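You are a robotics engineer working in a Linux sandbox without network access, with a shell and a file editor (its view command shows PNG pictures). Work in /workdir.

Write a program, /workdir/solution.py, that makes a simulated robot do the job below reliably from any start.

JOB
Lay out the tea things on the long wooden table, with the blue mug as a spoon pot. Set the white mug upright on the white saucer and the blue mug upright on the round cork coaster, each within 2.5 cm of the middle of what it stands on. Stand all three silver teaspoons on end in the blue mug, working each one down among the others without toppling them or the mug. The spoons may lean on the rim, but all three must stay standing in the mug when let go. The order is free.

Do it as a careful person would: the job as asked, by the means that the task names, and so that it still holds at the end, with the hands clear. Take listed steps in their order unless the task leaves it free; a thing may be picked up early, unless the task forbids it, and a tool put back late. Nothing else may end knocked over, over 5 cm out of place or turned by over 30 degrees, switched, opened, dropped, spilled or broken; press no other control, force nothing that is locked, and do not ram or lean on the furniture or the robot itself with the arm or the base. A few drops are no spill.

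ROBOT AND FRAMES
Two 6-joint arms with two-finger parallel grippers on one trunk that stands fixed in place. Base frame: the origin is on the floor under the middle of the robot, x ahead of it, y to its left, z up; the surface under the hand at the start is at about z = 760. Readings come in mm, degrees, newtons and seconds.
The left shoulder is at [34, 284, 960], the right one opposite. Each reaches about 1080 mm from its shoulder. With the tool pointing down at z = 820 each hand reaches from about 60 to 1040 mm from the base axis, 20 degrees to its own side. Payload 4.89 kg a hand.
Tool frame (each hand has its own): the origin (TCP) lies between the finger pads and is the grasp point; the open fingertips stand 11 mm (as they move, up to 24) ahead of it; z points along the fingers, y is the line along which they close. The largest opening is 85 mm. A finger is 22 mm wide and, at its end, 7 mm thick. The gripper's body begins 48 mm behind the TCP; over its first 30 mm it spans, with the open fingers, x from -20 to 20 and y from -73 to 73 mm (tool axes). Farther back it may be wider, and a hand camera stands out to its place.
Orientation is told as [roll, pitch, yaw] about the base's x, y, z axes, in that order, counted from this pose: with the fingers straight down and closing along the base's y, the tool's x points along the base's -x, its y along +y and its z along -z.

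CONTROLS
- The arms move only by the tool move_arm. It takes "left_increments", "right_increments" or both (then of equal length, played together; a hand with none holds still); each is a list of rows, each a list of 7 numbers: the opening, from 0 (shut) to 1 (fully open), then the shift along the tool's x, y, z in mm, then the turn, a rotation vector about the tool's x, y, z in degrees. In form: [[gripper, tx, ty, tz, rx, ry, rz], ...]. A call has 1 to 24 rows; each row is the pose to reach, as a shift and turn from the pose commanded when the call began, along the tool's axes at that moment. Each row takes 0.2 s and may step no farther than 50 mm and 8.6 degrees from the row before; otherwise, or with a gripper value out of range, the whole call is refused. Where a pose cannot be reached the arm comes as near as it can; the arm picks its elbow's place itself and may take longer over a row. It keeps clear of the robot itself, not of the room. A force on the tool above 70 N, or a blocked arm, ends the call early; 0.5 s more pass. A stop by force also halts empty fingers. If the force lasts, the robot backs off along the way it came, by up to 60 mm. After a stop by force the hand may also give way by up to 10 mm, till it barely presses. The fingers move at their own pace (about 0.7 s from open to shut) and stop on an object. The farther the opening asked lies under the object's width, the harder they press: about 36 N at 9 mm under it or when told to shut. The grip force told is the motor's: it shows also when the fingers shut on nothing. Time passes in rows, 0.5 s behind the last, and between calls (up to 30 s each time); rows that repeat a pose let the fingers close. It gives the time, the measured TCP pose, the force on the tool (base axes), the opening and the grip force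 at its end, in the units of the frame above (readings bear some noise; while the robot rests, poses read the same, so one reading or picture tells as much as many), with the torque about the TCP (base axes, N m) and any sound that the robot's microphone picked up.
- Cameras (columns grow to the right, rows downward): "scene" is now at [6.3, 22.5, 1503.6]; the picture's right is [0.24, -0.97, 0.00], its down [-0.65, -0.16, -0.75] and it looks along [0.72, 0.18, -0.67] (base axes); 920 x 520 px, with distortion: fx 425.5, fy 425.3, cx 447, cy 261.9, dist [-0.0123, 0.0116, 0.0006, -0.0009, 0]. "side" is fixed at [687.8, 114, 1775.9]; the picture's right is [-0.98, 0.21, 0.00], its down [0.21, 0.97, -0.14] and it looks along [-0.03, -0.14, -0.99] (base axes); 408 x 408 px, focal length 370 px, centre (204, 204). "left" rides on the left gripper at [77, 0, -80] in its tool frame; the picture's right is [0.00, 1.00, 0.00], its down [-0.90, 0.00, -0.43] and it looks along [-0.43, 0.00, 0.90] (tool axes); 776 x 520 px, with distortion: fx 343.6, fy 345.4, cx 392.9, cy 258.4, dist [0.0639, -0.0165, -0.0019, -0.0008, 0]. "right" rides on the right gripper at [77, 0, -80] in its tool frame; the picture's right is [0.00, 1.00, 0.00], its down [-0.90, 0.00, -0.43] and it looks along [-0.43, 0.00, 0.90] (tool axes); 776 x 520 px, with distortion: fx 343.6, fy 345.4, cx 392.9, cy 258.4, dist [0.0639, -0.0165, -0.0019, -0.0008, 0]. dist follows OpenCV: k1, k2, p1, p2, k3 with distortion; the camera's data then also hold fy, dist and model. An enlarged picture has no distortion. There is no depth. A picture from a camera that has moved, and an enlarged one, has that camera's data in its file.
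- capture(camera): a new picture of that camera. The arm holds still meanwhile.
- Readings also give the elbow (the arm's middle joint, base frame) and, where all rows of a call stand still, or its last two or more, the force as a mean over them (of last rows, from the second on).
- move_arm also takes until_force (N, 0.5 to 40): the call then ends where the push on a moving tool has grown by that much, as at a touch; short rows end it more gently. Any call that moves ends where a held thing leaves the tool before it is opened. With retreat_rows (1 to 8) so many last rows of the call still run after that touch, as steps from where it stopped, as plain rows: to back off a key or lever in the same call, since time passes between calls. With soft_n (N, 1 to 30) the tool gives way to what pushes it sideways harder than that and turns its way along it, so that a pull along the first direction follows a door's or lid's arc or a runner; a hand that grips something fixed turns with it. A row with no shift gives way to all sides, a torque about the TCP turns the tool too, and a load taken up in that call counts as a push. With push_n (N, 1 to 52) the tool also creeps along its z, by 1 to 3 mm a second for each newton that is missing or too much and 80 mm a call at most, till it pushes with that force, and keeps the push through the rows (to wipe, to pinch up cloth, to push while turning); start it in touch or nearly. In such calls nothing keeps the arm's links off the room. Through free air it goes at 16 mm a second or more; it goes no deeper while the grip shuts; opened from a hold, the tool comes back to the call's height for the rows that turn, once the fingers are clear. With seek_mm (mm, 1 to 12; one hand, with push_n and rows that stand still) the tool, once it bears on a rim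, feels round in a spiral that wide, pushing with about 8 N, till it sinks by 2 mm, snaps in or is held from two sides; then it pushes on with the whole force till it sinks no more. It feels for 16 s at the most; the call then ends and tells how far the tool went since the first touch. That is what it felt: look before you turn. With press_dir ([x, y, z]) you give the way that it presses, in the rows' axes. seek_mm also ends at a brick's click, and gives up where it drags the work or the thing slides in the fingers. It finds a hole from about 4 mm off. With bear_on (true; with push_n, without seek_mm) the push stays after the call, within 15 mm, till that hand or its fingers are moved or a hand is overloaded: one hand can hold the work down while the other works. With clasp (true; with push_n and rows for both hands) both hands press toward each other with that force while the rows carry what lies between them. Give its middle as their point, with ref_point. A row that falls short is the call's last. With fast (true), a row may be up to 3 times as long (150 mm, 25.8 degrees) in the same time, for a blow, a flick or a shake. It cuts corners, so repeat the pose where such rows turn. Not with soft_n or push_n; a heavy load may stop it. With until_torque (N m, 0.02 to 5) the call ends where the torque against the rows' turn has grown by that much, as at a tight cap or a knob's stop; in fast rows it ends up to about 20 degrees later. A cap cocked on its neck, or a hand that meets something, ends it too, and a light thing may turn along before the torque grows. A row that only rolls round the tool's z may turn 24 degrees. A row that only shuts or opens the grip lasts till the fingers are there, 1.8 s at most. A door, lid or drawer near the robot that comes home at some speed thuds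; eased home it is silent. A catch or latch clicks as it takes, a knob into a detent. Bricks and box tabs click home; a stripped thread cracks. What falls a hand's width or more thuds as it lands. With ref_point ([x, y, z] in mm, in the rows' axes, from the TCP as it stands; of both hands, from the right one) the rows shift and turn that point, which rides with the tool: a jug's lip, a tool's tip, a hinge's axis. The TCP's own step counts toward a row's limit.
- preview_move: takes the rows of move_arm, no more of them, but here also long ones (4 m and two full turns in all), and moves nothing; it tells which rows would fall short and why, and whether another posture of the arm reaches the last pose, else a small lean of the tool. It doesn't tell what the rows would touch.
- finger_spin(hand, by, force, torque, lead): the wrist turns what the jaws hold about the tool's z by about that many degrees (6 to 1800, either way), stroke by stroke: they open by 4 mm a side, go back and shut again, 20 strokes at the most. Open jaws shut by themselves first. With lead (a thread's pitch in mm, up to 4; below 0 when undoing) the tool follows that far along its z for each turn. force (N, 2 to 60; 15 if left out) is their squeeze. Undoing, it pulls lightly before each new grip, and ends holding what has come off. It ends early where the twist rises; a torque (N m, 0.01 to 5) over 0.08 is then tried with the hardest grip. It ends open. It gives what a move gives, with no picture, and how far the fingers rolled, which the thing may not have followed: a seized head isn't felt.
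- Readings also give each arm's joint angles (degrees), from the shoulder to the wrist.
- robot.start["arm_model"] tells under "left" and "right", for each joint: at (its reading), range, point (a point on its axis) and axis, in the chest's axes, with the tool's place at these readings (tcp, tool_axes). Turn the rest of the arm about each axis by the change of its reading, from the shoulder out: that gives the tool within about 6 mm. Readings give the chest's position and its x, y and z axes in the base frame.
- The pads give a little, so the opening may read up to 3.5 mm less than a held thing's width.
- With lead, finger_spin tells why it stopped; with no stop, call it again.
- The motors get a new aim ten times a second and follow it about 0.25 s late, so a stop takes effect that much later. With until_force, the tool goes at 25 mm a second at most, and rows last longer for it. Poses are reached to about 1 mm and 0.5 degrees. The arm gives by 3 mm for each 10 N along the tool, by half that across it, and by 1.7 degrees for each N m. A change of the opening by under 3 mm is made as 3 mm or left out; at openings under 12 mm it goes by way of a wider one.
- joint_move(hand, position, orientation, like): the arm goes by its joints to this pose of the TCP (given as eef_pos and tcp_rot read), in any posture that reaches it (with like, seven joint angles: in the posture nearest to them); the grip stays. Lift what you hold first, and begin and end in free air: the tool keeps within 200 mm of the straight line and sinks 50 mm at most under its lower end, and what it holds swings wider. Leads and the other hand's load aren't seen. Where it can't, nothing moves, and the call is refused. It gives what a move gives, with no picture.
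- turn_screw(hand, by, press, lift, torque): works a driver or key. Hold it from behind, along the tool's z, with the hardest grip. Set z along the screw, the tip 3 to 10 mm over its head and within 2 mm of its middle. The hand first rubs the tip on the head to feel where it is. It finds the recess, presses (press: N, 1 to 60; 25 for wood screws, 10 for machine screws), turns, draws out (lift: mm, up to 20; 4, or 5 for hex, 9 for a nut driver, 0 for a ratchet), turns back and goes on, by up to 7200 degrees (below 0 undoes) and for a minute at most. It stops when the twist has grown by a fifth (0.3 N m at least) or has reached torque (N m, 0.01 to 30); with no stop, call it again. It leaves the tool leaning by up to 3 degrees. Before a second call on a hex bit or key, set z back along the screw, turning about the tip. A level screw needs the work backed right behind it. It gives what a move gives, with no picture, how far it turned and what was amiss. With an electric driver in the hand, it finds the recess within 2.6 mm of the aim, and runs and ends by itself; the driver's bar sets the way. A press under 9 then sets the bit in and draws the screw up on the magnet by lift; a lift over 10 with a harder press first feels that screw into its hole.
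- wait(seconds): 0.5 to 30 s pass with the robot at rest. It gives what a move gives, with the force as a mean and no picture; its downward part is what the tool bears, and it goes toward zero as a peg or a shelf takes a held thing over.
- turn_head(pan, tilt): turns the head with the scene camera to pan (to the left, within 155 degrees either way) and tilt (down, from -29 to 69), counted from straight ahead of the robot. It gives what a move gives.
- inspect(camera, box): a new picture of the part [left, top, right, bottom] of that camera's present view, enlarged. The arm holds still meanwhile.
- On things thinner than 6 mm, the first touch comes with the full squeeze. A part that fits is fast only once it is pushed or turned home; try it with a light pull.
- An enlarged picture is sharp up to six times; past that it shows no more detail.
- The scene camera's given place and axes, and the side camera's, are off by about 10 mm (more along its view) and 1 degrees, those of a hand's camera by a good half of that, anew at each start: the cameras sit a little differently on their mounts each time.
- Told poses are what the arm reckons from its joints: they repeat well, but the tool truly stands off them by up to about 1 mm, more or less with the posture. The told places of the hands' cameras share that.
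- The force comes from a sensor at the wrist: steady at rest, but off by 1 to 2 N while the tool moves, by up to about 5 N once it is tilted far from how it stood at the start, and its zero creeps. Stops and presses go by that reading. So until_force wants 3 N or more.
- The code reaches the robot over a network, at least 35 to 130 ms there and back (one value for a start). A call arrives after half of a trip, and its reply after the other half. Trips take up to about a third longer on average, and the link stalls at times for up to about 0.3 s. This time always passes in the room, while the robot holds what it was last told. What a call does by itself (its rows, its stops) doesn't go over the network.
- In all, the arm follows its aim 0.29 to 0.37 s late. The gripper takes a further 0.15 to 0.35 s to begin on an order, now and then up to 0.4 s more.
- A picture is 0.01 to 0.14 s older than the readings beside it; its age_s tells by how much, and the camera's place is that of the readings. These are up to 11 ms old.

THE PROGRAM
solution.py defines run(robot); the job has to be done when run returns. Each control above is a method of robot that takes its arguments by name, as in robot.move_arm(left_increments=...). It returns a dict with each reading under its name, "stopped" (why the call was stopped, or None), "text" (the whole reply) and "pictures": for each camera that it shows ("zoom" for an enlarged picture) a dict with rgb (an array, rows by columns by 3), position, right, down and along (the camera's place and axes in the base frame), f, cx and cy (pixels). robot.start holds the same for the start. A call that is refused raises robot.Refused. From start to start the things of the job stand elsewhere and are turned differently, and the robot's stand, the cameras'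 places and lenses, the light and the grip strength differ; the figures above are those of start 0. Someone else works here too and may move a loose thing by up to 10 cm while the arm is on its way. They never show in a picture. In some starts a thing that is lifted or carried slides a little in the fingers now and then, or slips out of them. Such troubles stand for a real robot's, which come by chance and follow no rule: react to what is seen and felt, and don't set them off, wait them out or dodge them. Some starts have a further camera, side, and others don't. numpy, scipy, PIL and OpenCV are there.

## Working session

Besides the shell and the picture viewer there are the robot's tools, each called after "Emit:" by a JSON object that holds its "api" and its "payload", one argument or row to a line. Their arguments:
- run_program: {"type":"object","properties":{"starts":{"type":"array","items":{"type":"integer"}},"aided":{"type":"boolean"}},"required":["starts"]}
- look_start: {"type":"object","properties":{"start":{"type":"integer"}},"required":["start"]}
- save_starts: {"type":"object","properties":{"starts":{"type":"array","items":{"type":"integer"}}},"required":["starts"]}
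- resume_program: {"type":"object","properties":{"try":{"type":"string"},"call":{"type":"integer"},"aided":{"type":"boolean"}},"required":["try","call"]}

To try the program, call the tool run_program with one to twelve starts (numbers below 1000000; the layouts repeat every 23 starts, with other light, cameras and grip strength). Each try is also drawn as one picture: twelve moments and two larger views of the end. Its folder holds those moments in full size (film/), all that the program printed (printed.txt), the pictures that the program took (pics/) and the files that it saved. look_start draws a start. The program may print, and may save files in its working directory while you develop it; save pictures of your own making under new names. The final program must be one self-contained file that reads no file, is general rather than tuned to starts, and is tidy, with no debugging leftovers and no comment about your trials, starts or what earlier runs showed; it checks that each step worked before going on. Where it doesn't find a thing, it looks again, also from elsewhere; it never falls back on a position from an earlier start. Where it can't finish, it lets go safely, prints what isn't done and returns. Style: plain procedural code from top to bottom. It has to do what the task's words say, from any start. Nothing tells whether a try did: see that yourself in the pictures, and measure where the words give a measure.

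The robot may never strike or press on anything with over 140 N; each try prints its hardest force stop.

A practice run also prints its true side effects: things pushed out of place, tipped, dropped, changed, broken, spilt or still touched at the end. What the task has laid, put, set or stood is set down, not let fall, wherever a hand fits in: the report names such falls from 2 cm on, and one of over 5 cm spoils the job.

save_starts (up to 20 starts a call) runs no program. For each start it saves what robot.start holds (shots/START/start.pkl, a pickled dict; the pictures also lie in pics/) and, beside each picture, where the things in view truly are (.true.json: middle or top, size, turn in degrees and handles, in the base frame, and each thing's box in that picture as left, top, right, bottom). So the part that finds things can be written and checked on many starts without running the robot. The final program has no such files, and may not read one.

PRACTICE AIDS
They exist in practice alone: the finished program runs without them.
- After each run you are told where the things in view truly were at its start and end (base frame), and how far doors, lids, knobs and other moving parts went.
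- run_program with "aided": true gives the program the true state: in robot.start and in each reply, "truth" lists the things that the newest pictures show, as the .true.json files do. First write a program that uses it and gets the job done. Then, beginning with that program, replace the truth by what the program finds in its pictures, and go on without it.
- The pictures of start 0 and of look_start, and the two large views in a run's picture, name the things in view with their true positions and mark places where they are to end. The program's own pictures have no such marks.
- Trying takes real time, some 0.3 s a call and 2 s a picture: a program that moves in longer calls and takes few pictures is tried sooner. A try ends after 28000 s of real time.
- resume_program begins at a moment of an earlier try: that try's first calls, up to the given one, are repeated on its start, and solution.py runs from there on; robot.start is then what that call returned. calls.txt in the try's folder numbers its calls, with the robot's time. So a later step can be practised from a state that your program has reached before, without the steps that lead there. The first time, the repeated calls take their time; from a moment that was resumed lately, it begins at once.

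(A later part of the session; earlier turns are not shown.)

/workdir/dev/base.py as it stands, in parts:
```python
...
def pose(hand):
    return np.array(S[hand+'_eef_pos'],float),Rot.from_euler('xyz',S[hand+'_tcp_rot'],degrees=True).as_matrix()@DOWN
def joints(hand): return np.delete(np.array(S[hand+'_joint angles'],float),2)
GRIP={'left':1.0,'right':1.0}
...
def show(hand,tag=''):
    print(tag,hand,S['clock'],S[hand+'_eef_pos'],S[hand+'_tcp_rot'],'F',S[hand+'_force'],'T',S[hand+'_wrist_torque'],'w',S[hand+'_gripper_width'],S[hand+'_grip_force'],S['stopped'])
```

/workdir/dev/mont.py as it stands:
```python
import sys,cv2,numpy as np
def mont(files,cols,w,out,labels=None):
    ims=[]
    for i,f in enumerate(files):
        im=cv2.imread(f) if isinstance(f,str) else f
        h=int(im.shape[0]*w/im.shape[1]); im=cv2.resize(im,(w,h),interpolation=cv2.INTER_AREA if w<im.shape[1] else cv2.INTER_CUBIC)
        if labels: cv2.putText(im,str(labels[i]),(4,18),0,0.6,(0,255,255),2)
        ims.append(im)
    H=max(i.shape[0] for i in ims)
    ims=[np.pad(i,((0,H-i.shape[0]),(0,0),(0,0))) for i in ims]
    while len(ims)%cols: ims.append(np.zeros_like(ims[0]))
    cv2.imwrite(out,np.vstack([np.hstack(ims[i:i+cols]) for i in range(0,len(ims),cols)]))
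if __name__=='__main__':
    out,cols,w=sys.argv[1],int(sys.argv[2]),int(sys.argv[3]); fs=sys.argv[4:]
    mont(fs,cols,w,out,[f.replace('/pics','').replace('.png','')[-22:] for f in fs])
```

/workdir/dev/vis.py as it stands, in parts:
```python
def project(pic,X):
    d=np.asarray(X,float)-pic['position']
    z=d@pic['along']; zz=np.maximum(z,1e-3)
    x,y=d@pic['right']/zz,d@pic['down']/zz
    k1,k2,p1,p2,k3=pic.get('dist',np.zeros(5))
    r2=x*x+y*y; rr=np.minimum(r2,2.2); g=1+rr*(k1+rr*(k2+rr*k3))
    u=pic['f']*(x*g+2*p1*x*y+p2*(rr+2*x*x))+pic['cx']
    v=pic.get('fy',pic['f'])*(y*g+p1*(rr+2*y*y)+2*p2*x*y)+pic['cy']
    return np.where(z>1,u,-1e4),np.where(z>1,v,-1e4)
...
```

View /workdir/dev/m1.png

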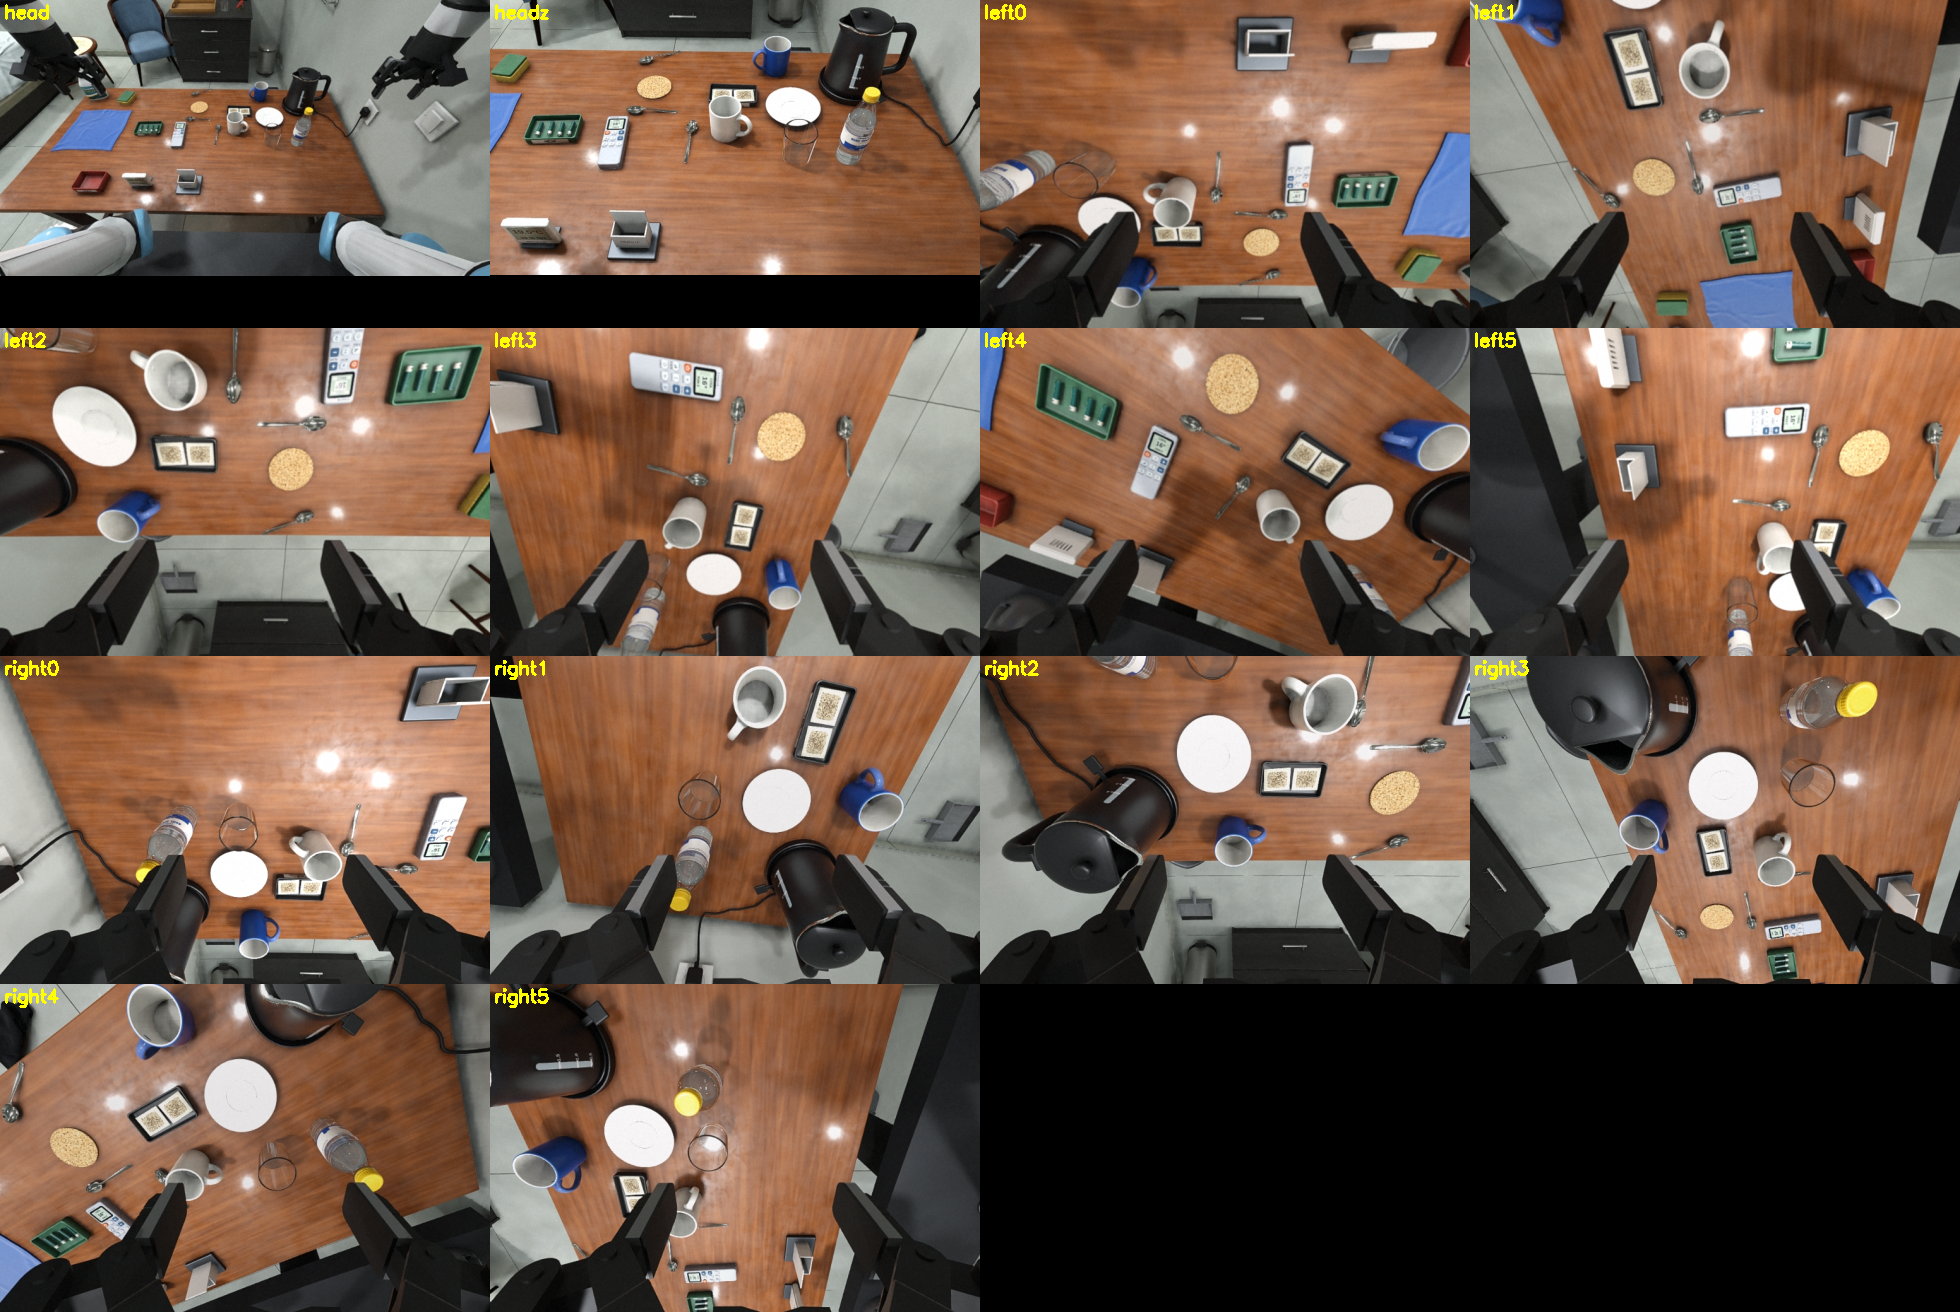

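```bash
cd /workdir; mkdir -p src; cat > src/a_kin.py <<'E'
"""Lay out the tea things: each mug on its stand, three teaspoons on end in the blue mug.

Lengths are in mm and angles in degrees, in the robot's base frame.
"""
import cv2
import numpy as np
from scipy import ndimage
from scipy.optimize import least_squares
from scipy.spatial.transform import Rotation

TABLE = 760.0
UP = np.array([0.0, 0.0, 1.0])
TOOL_DOWN = np.diag([-1.0, 1.0, -1.0])
HANDS = ("left", "right")
OTHER = {"left": "right", "right": "left"}
MIRROR = {"left": np.array([1.0, -1.0, 1.0]), "right": np.ones(3)}

# The right arm; the left one is its mirror image.
ARM_BASE = np.array([60.0, -420.0, 960.0])
UPPER_ARM, FOREARM, WRIST_SIDE, WRIST_LINK, TOOL_LENGTH = 425.0, 392.0, 134.0, 100.0, 242.0
JOINT_LOW = np.array([-60.0, -60.0, 14.0, -55.0, 25.0, -168.0])
JOINT_HIGH = np.array([100.0, 105.0, 156.0, 255.0, 155.0, 168.0])
FULL_OPEN = 85.0

MUG_RADIUS, MUG_HEIGHT, MUG_FLOOR, MUG_WALL = 39.0, 95.0, 7.0, 3.5
STAND_TOP = TABLE + 6.0
STAND_OF = {"blue mug": "coaster", "white mug": "saucer"}
SPOON_HALF = 70.0

state = {}                                  # the robot's newest readings
opening = {hand: FULL_OPEN for hand in HANDS}
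mount_error = {camera: np.zeros(6) for camera in ("scene",) + HANDS}


# ---------------------------------------------------------------- geometry

def turn(axis, degrees):
    """Rotation matrices about a base axis, for one angle or an array of them."""
    degrees = np.asarray(degrees, float)
    vectors = degrees.reshape(-1, 1) * np.eye(3)["xyz".index(axis)]
    return Rotation.from_rotvec(vectors, degrees=True).as_matrix().reshape(degrees.shape + (3, 3))


def tool_axes(yaw, tilt=0.0, roll=0.0):
    """Fingers down, leaning by tilt toward the heading yaw; the camera is on the side behind."""
    return turn("z", yaw) @ turn("y", np.negative(tilt)) @ turn("x", roll) @ TOOL_DOWN


def heading(degrees):
    a = np.radians(degrees)
    return np.stack([np.cos(a), np.sin(a), np.zeros_like(a)], -1)


def bearing(vector):
    return np.degrees(np.arctan2(vector[..., 1], vector[..., 0]))


def wrap(degrees):
    return (np.asarray(degrees) + 180.0) % 360.0 - 180.0


def flat_distance(a, b):
    return np.linalg.norm((np.asarray(a) - b)[..., :2], axis=-1)


def at_height(point, z):
    return np.array([point[0], point[1], z], float)


def apply(matrices, vectors):
    return (matrices @ np.asarray(vectors, float)[..., None])[..., 0]


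def inverse_kinematics(hand, p, axes):
    """Elbow-up joint angles for tool poses. Out of reach, the elbow angle is zero."""
    m = MIRROR[hand]
    tx, tz = axes[..., 0] * m, axes[..., 2] * m
    wrist = p * m - TOOL_LENGTH * tz - ARM_BASE
    radius = np.hypot(wrist[..., 0], wrist[..., 1])
    pan = np.arctan2(wrist[..., 1], wrist[..., 0]) - np.arcsin(np.minimum(WRIST_SIDE / radius, 1))
    u = heading(np.degrees(pan))
    swivel = np.arccos(np.clip((tz * np.cross(UP, u)).sum(-1), -1, 1))
    pitch = np.arctan2(-(tz * u).sum(-1), -tz[..., 2])
    w = np.cos(pitch)[..., None] * u - np.sin(pitch)[..., None] * UP
    end = wrist - WRIST_LINK * w
    out, high = (end * u).sum(-1), end[..., 2]
    cosine = (out ** 2 + high ** 2 - UPPER_ARM ** 2 - FOREARM ** 2) / (2 * UPPER_ARM * FOREARM)
    elbow = np.arccos(np.clip(cosine, -1, 1))
    lift = np.arctan2(out, high) - np.arctan2(FOREARM * np.sin(elbow), UPPER_ARM + FOREARM * np.cos(elbow))
    roll = np.arctan2(-(tx * np.cross(tz, w)).sum(-1), -(tx * w).sum(-1))
    return np.degrees(np.stack([pan, lift, elbow, lift + elbow - pitch, swivel, roll], -1))


def forward_kinematics(hand, q):
    """Tool position, tool axes and the middles of the spheres that cover the arm's links."""
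    pan, lift, elbow, bend, swivel, roll = np.moveaxis(np.radians(q)[..., None], -2, 0)
    u = heading(np.degrees(pan[..., 0]))
    v = np.cross(UP, u)
    pitch = lift + elbow - bend
    w = np.cos(pitch) * u - np.sin(pitch) * UP
    tz = np.cos(swivel) * v - np.sin(swivel) * (np.cos(pitch) * UP + np.sin(pitch) * u)
    tx = -np.cos(roll) * w - np.sin(roll) * np.cross(tz, w)
    upper = UPPER_ARM * (np.sin(lift) * u + np.cos(lift) * UP)
    fore = FOREARM * (np.sin(lift + elbow) * u + np.cos(lift + elbow) * UP)
    end = ARM_BASE + upper + fore
    wrist = end + WRIST_SIDE * v + WRIST_LINK * w
    links = [ARM_BASE + t * upper + 138 * v for t in np.linspace(0, 1, 8)]
    links += [ARM_BASE + upper + side * v for side in (-5, 70, 155)]
    links += [end - t * fore + 7 * v for t in np.linspace(0.12, 0.88, 7)]
    links += [end + side * v for side in (-10, 35, 85, WRIST_SIDE)]
    links += [wrist - back * w for back in (125, 50)] + [wrist + ahead * tz for ahead in (-25, 20, 60)]
    m = MIRROR[hand]
    tx, tz = tx * m, tz * m
    axes = np.stack([tx, np.cross(tz, tx), tz], -1)
    return wrist * m + TOOL_LENGTH * tz, axes, np.stack(links, -2) * m


LINK_RADII = np.array([62.0] * 8 + [68.0] * 3 + [50.0] * 7 + [48.0] * 9)
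PAD_SPHERES = 8


def gripper_spheres(width):
    """Rows of x, y, z and radius in the tool frame: pads, fingers, body, then the camera."""
    y = width / 2
    reach = np.sqrt(57.2 ** 2 - (y - 5.5) ** 2) - 43.7
    pad = [(x, y + 4, z + reach, 8) for x in (-6, 6) for z in (5, -8)]
    finger = [(0, y + 10, reach - 21, 16), (0, y + 17, reach - 33, 17), (0, y / 2 + 36, reach / 2 - 47, 17),
              (0, 50 + y / 6, -62, 18), (0, y / 2 + 14, -48, 21), (0, 22, -75, 26)]
    both = [(x, side * y, z, r) for part in (pad, finger) for x, y, z, r in part for side in (-1, 1)]
    body = [(0, 0, -72, 30), (0, 0, -108, 41), (0, 0, -145, 42), (-48, 0, -83, 23), (-48, 0, -105, 23),
            (55, 0, -105, 15), (83, 0, -91, 24)]
    return np.array(both + body, float)


def body_spheres(hand, q, tool_spheres):
    """Middles and radii of the given tool spheres, followed by those of the arm."""
    p, axes, links = forward_kinematics(hand, q)
    tool = p[..., None, :] + tool_spheres[:, :3] @ np.swapaxes(axes, -1, -2)
    return np.concatenate([tool, links], -2), np.concatenate([tool_spheres[:, 3], LINK_RADII])


def within_limits(q):
    return ((q > JOINT_LOW) & (q < JOINT_HIGH)).all(-1)


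def tool_pose(hand):
    axes = Rotation.from_euler("xyz", state[hand + "_tcp_rot"], degrees=True).as_matrix() @ TOOL_DOWN
    return np.array(state[hand + "_eef_pos"], float), axes


def joints(hand):
    return np.delete(np.array(state[hand + "_joint angles"], float), 2)


def grip_width(hand):
    return state[hand + "_gripper_width"]


def note(reply):
    state.update(reply)
    return reply


E
cat > src/b_vis.py <<'E'
# ---------------------------------------------------------------- pictures

def camera_frame(view, error=None):
    """Position and axes (right, down, along) of a view's camera, corrected for its mount."""
    error = mount_error[view["camera"]] if error is None else error
    told = np.column_stack([view["right"], view["down"], view["along"]])
    return view["position"] + told @ error[:3], told @ Rotation.from_rotvec(error[3:], degrees=True).as_matrix()


def project(view, points):
    """Pixel columns and rows of points; those behind or far beside the camera fall outside."""
    eye, axes = camera_frame(view)
    local = (np.asarray(points, float) - eye) @ axes
    depth = np.maximum(local[..., 2], 1.0)
    x, y = local[..., 0] / depth, local[..., 1] / depth
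    k1, k2, p1, p2, k3 = view.get("dist", np.zeros(5))
    r2 = np.minimum(x * x + y * y, 2.2)
    gain = 1 + r2 * (k1 + r2 * (k2 + r2 * k3))
    column = view["f"] * (x * gain + 2 * p1 * x * y + p2 * r2 * (1 + 2 * x * x / (1e-9 + x * x + y * y)))
    row = view.get("fy", view["f"]) * (y * gain + 2 * p2 * x * y + p1 * r2 * (1 + 2 * y * y / (1e-9 + x * x + y * y)))
    ahead = local[..., 2] > 1
    return (np.where(ahead, np.clip(column + view["cx"], -4e3, 4e3), -4e3).astype(np.float32),
            np.where(ahead, np.clip(row + view["cy"], -4e3, 4e3), -4e3).astype(np.float32))


def sample(view, points, *layers):
    """The named layers of a view at the places where the points show."""
    columns, rows = project(view, points)
    shape = columns.shape
    grid = columns.reshape(-1, shape[-1]), rows.reshape(-1, shape[-1])
    return [cv2.remap(view[layer], *grid, cv2.INTER_LINEAR).reshape(shape) for layer in layers]


def blank_out(view, points):
    """Mark the outline of these points as telling nothing about what lies behind."""
    outline = np.column_stack(project(view, points))
    outline = outline[outline[:, 0] > -4e3]
    if len(outline) > 2:
        cv2.fillConvexPoly(view["seen"], cv2.convexHull(outline.round().astype(np.int32)), 0.0)


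def ramp(values, zero, one):
    return np.clip((values - zero) / (one - zero), 0, 1).astype(np.float32)


def plane_grid(centre, half, step, z):
    """Points of a level rectangle, indexed by x and then y."""
    x, y = (c + step * np.arange(-(h // step), h // step + 1) for c, h in zip(centre[:2], np.broadcast_to(half, 2)))
    return np.stack(np.broadcast_arrays(x[:, None], y[None, :], float(z)), -1)


BALL = np.array([(x, y, z) for x in (-1, 0, 1) for y in (-1, 0, 1) for z in (-1, 0, 1) if (x, y, z) != (0, 0, 0)], float)
BALL /= np.linalg.norm(BALL, axis=1, keepdims=True)
AREA_MIDDLE, AREA_HALF = np.array([660.0, 0.0, TABLE]), np.array([480.0, 720.0])
colour_reference = {}


def log_chroma(rgb):
    level = np.log(rgb.astype(np.float32) + 6)
    return np.stack([level[..., 0] - level[..., 1], level[..., 1] - level[..., 2]], -1)


def learn_colours(camera, pictures):
    """How grey things and the table's wood look to this camera."""
    pixels = np.concatenate([picture["rgb"][::4, ::4].reshape(-1, 3) for picture in pictures])
    chroma = log_chroma(pixels[(pixels.max(1) > 70) & (pixels.max(1) < 245)])
    wood = np.median(chroma[(chroma[:, 0] > 0.25) & (chroma.sum(1) > 0.6)], 0)
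    grey = np.median(chroma[np.linalg.norm(chroma - (wood - [0.55, 0.5]) / 2, axis=1) < 0.3], 0)
    colour_reference[camera] = grey, wood - grey


def make_view(camera, picture):
    """A picture with its colour layers and a mask of what the robot itself doesn't hide."""
    view = dict(picture, camera=camera)
    grey, wood = colour_reference[camera]
    rgb = cv2.GaussianBlur(picture["rgb"].astype(np.float32), (0, 0), 0.6)
    chroma = log_chroma(rgb) - grey
    brown = (chroma @ wood / (wood @ wood)).astype(np.float32)
    yellow = (chroma @ np.array([-wood[1], wood[0]]) / (wood @ wood)).astype(np.float32)
    view["light"] = np.sqrt(rgb[..., 1] * 255)
    view["brown"] = brown
    view["wood"] = ramp(brown, 0.45, 0.65) * ramp(np.abs(yellow), 0.3, 0.2)
    view["cork"] = ramp(brown, 0.25, 0.4) * ramp(yellow, 0.08, 0.2)
    view["blue"] = ramp(brown, -0.25, -0.5)
    view["white"] = ramp(np.hypot(brown, yellow), 0.5, 0.3) * ramp(rgb[..., 1], 20, 45)
    view["seen"] = np.ones(brown.shape, np.float32)
    for hand in HANDS:
        spheres = gripper_spheres(grip_width(hand))
        middles, radii = body_spheres(hand, joints(hand), spheres)
        if hand == camera:
            middles, radii = middles[:len(spheres) - 6], radii[:len(spheres) - 6]
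        for middle, radius in zip(middles, radii):
            blank_out(view, middle + (radius + 4) * BALL)
    return view


# ---------------------------------------------------------------- round things

# Height of the outline over the foot, its edges (radius, brighter outward or inward), colour inside.
ROUND = {"mug": (MUG_HEIGHT, ((MUG_RADIUS, -1), (MUG_RADIUS - MUG_WALL, 0.6)), "white"),
         "glass": (92.0, ((41.0, 0.7), (37.0, -0.7)), "seen"),
         "saucer": (19.0, ((74.5, -1),), "white"),
         "coaster": (5.0, ((47.5, -1),), "cork")}


def correlate(image, kernel):
    return cv2.filter2D(image, -1, kernel.astype(np.float32), borderType=cv2.BORDER_CONSTANT)


def outline_match(view, kind, centre, half, step, foot):
    """For each place of a grid, how well the round thing's outline fits, and how much of it shows."""
    height, edges, colour = ROUND[kind]
    outer = edges[0][0]
    margin = int(outer / step) + 4
    grid = plane_grid(centre, np.add(half, margin * step), step, foot + height)
    light, seen, inside = sample(view, grid, "light", "seen", colour)
    light = cv2.GaussianBlur(light, (0, 0), max(0.6, 0.8 / step))
    seen = cv2.erode(seen, np.ones((5, 5)))
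    gx, gy = np.gradient(light, step)
    norm = seen / np.sqrt(gx ** 2 + gy ** 2 + 16)
    offsets = plane_grid((0, 0), margin * step, step, 0)
    r = np.maximum(np.linalg.norm(offsets, axis=-1), 1e-6)
    rings = [np.exp(-0.5 * ((r - radius) / (0.6 * step + 0.4)) ** 2) for radius, _ in edges]
    kernel = sum(weight * ring / ring.sum() for ring, (_, weight) in zip(rings, edges))
    fit = correlate(gx * norm, kernel * offsets[..., 0] / r) + correlate(gy * norm, kernel * offsets[..., 1] / r)
    shown = correlate(seen, rings[0] / rings[0].sum())
    disc = (r < outer - 3) / (r < outer - 3).sum()
    filled = correlate(inside * seen, disc) / np.maximum(correlate(seen, disc), 0.02)
    core = (slice(margin, -margin),) * 2
    return grid[core], (fit * ramp(filled, 0.3, 0.75))[core], shown[core]


def round_candidates(views, kind, centre, half, foot=TABLE, slack=3.0, count=1):
    """The best places for a round thing with their scores; the views may disagree by slack."""
    total, weight = 0.0, 0.0
    window = np.ones((2 * int(slack / 2) + 1,) * 2)
    for view in views:
        grid, fit, shown = outline_match(view, kind, centre, half, 2.0, foot)
        total, weight = total + cv2.dilate(fit, window), weight + shown
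    score = cv2.GaussianBlur(total / np.maximum(weight, max(0.3, 0.25 * len(views))), (0, 0), max(0.5, slack / 4))
    found = []
    for _ in range(count):
        best = np.unravel_index(score.argmax(), score.shape)
        found.append((at_height(grid[best], foot), float(score[best])))
        score[flat_distance(grid, grid[best]) < 60] = -1
    return found


def fit_round(views, kind, guess, half):
    """The exact place near a guess, the score, and how many whole outlines it rests on."""
    total, weight = 0.0, 0.0
    for view in views:
        grid, fit, shown = outline_match(view, kind, guess, half, 0.5, guess[2])
        total, weight = total + fit, weight + shown
    best = np.unravel_index(total.argmax(), total.shape)
    share = np.maximum(total - 0.85 * total[best], 0) * (flat_distance(grid, grid[best]) < 4) + 1e-12
    place = (grid * share[..., None]).sum((0, 1)) / share.sum()
    return at_height(place, guess[2]), float(total[best] / max(weight[best], 0.2)), float(weight[best])


def calibrate(views, landmarks):
    """Find how each camera sits on its mount, so that all views agree on the round things."""
    cameras = list(mount_error)
    rays = []
    for index, (kind, guess) in enumerate(landmarks):
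        for view in views:
            place, score, shown = fit_round([view], kind, guess, 22)
            if score > 0.45 and shown > 0.8:
                eye, axes = camera_frame(view)
                rays.append((index, view, (place + ROUND[kind][0] * UP - eye) @ axes))
    spread = np.concatenate([[6, 6, 8, 0.7, 0.7, 0.7]] + [[4, 4, 4, 0.4, 0.4, 0.4]] * 2)

    def misfit(x):
        errors, places = x[:18].reshape(3, 6), x[18:].reshape(-1, 2)
        misses = []
        for index, view, ray in rays:
            eye, axes = camera_frame(view, errors[cameras.index(view["camera"])])
            ray = axes @ ray
            hit = eye + ray * (TABLE + ROUND[landmarks[index][0]][0] - eye[2]) / ray[2]
            misses += list((hit[:2] - places[index]) * 700 / np.linalg.norm(ray))
        return np.concatenate([misses, x[:18] / spread, (x[18:] - first[18:]) / 50])

    first = np.concatenate([mount_error[camera] for camera in cameras] + [guess[:2] for _, guess in landmarks])
    x = least_squares(misfit, first, loss="soft_l1").x
    x = least_squares(misfit, x, loss="cauchy", f_scale=2.0).x
    mount_error.update(zip(cameras, x[:18].reshape(3, 6)))
    return x, misfit(x), rays


E
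cat > dev/off.py <<'E'
import sys,pickle,glob,time,json
sys.path.insert(0,'dev')
from mont import mont
for f in sorted(glob.glob('src/*.py')): exec(compile(open(f).read(),f,'exec'))
def truth_of(s):
    seen={}
    for f in glob.glob(f'shots/{s%23}/pics/*.true.json')+glob.glob(f'shots/{s%23+23}/pics/*.true.json'):
        for t in json.load(open(f))['things']: seen[(t['name'],tuple(t.get('centre',t.get('top'))))]=t
    T={'spoons':[]}
    for (n,c),t in seen.items():
        c=np.array(c)
        if n=='mug' and 'centre' in t: T['blue mug' if t['yaw'] in (110,-70) else 'white mug']=(at_height(c-18.5*heading(t['yaw']),760),t['yaw'])
        if n in('saucer','coaster') and 'top' in t: T[n]=(at_height(c,760),0)
        if n=='teaspoon': T['spoons'].append((at_height(c,760),t['yaw']))
    return T
def load(s,run='006'):
    P=pickle.load(open(f'runs/{run}_start{s}/pics.pkl','rb'))
    for c in mount_error:
        mount_error[c]=np.zeros(6); learn_colours(c,[p for p in P.values() if p['camera']==c])
    V={}
    for k,p in P.items():
        note(p['state']); V[k]=make_view(p['camera'],p)
    return V
SS=[1,2,5,8,14,18,26,34]
np.set_printoptions(precision=1,suppress=True,linewidth=170)
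E
cat > dev/t1.py <<'E'
exec(open('dev/off.py').read())
ims=[]
for s in SS:
    V=load(s); print(s,{c:np.round(np.concatenate(v),2).tolist() for c,v in colour_reference.items()})
for s,k in [(34,'head'),(34,'right2'),(5,'left3')]:
    v=load(s)[k]
    ims+=[(v['rgb'][...,::-1]*(0.55+0.45*v['seen'][...,None])+(1-v['seen'][...,None])*[0,60,0]).astype(np.uint8),(np.dstack([v['blue']*.5+v['white'],v['cork'],v['wood']]).clip(0,1)*255).astype(np.uint8)]
mont(ims,2,700,'dev/m1.png')
E
python3 dev/t1.py
```

```text
Traceback (most recent call last):
  File "/workdir/dev/t1.py", line 4, in <module>
    V=load(s); print(s,{c:np.round(np.concatenate(v),2).tolist() for c,v in colour_reference.items()})
  File "<string>", line 22, in load
  File "src/b_vis.py", line 88, in make_view
    spheres = gripper_spheres(grip_width(hand))
                              ~~~~~~~~~~^^^^^^
  File "src/a_kin.py", line 156, in grip_width
    return state[hand + "_gripper_width"]
           ~~~~~^^^^^^^^^^^^^^^^^^^^^^^^^
KeyError: 'left_gripper_width'
```

View /workdir/dev/m1.png

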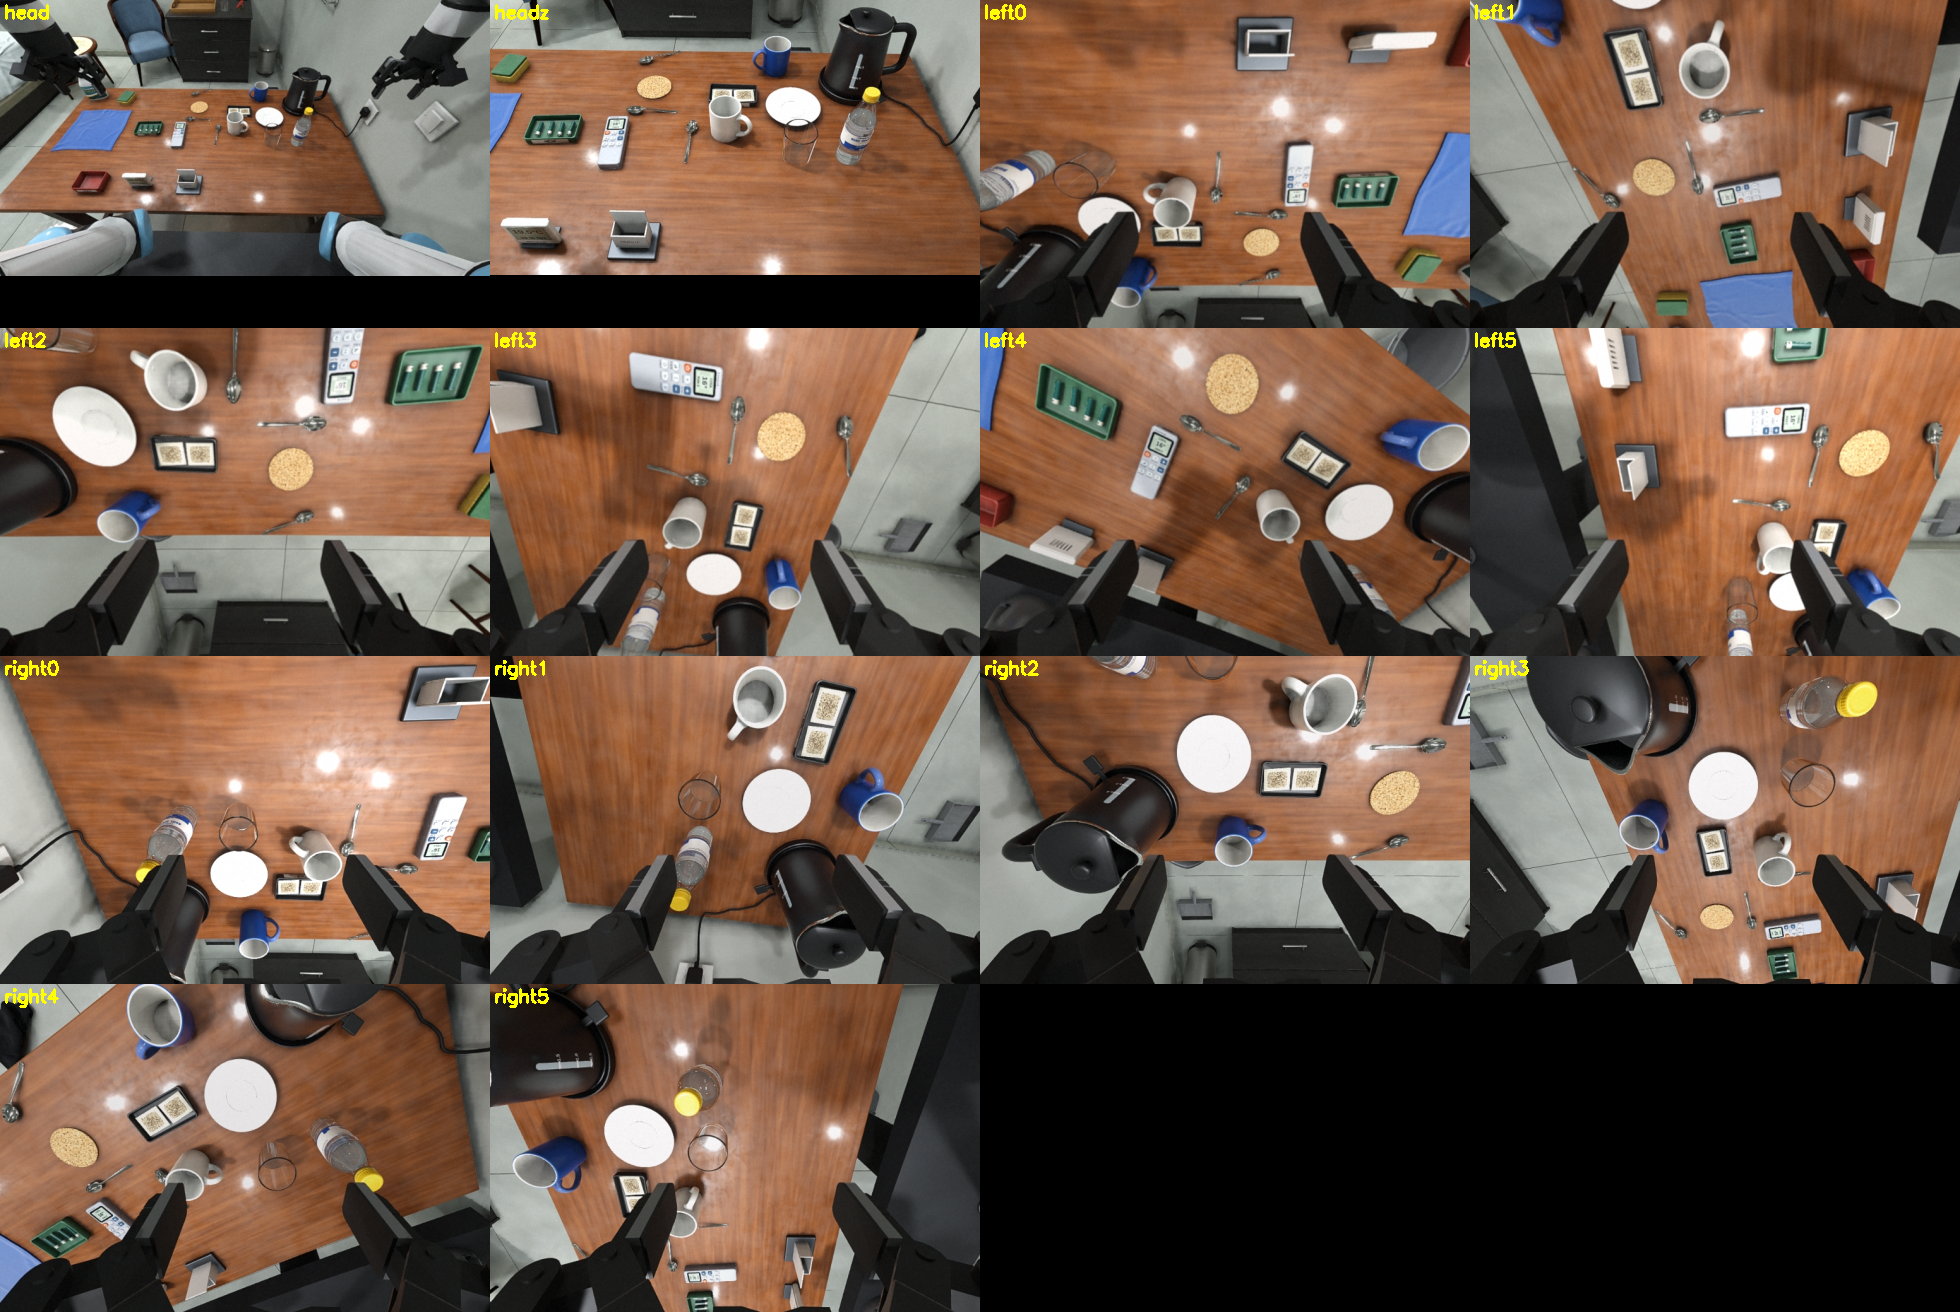

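```bash
cd /workdir
python3 - <<'E'
s=open('dev/off.py').read()
s=s.replace("note(p['state']); V[k]","""for h in HANDS:
            x,y,z,yaw=(400,-400,1200,0)
            if k[:-1]==h: x,y,yaw=[(450,-130,0),(660,-80,-80),(750,-130,0),(740,-230,80),(760,-200,150),(520,-280,90)][int(k[-1])]; z=1150
            q=inverse_kinematics(h,np.array([x,y,z])*MIRROR[h],tool_axes(yaw*MIRROR[h][1]))
            state[h+'_joint angles']=np.insert(q,2,0); state[h+'_gripper_width']=85
        V[k]""")
open('dev/off.py','w').write(s)
E
rm dev/m1.png; python3 dev/t1.py
```

```text
1 {'scene': [0.0, 0.10000000149011612, 0.46000000834465027, 0.33000001311302185], 'left': [0.019999999552965164, 0.11999999731779099, 0.4699999988079071, 0.36000001430511475], 'right': [0.09000000357627869, 0.12999999523162842, 0.44999998807907104, 0.33000001311302185]}
2 {'scene': [0.05000000074505806, 0.10999999940395355, 0.47999998927116394, 0.33000001311302185], 'left': [0.05000000074505806, 0.11999999731779099, 0.49000000953674316, 0.3400000035762787], 'right': [0.019999999552965164, 0.10000000149011612, 0.4699999988079071, 0.33000001311302185]}
5 {'scene': [-0.029999999329447746, 0.05000000074505806, 0.47999998927116394, 0.33000001311302185], 'left': [-0.09000000357627869, 0.029999999329447746, 0.5, 0.3700000047683716], 'right': [-0.03999999910593033, 0.05999999865889549, 0.47999998927116394, 0.3400000035762787]}
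8 {'scene': [-0.019999999552965164, 0.05000000074505806, 0.5099999904632568, 0.3700000047683716], 'left': [-0.009999999776482582, 0.05999999865889549, 0.47999998927116394, 0.3499999940395355], 'right': [-0.03999999910593033, 0.05000000074505806, 0.5, 0.3499999940395355]}
14 {'scene': [-0.029999999329447746, 0.03999999910593033, 0.44999998807907104, 0.33000001311302185], 'left': [-0.019999999552965164, 0.05000000074505806, 0.4699999988079071, 0.36000001430511475], 'right': [-0.019999999552965164, 0.029999999329447746, 0.46000000834465027, 0.3499999940395355]}
18 {'scene': [-0.019999999552965164, 0.09000000357627869, 0.44999998807907104, 0.33000001311302185], 'left': [-0.009999999776482582, 0.07999999821186066, 0.47999998927116394, 0.36000001430511475], 'right': [-0.029999999329447746, 0.07000000029802322, 0.4699999988079071, 0.3499999940395355]}
26 {'scene': [-0.029999999329447746, 0.05000000074505806, 0.4699999988079071, 0.3400000035762787], 'left': [-0.05000000074505806, 0.05000000074505806, 0.49000000953674316, 0.3499999940395355], 'right': [-0.07999999821186066, 0.03999999910593033, 0.47999998927116394, 0.3499999940395355]}
34 {'scene': [-0.2199999988079071, -0.03999999910593033, 0.5099999904632568, 0.4300000071525574], 'left': [-0.019999999552965164, 0.07999999821186066, 0.4699999988079071, 0.36000001430511475], 'right': [0.019999999552965164, 0.07999999821186066, 0.4399999976158142, 0.33000001311302185]}
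```

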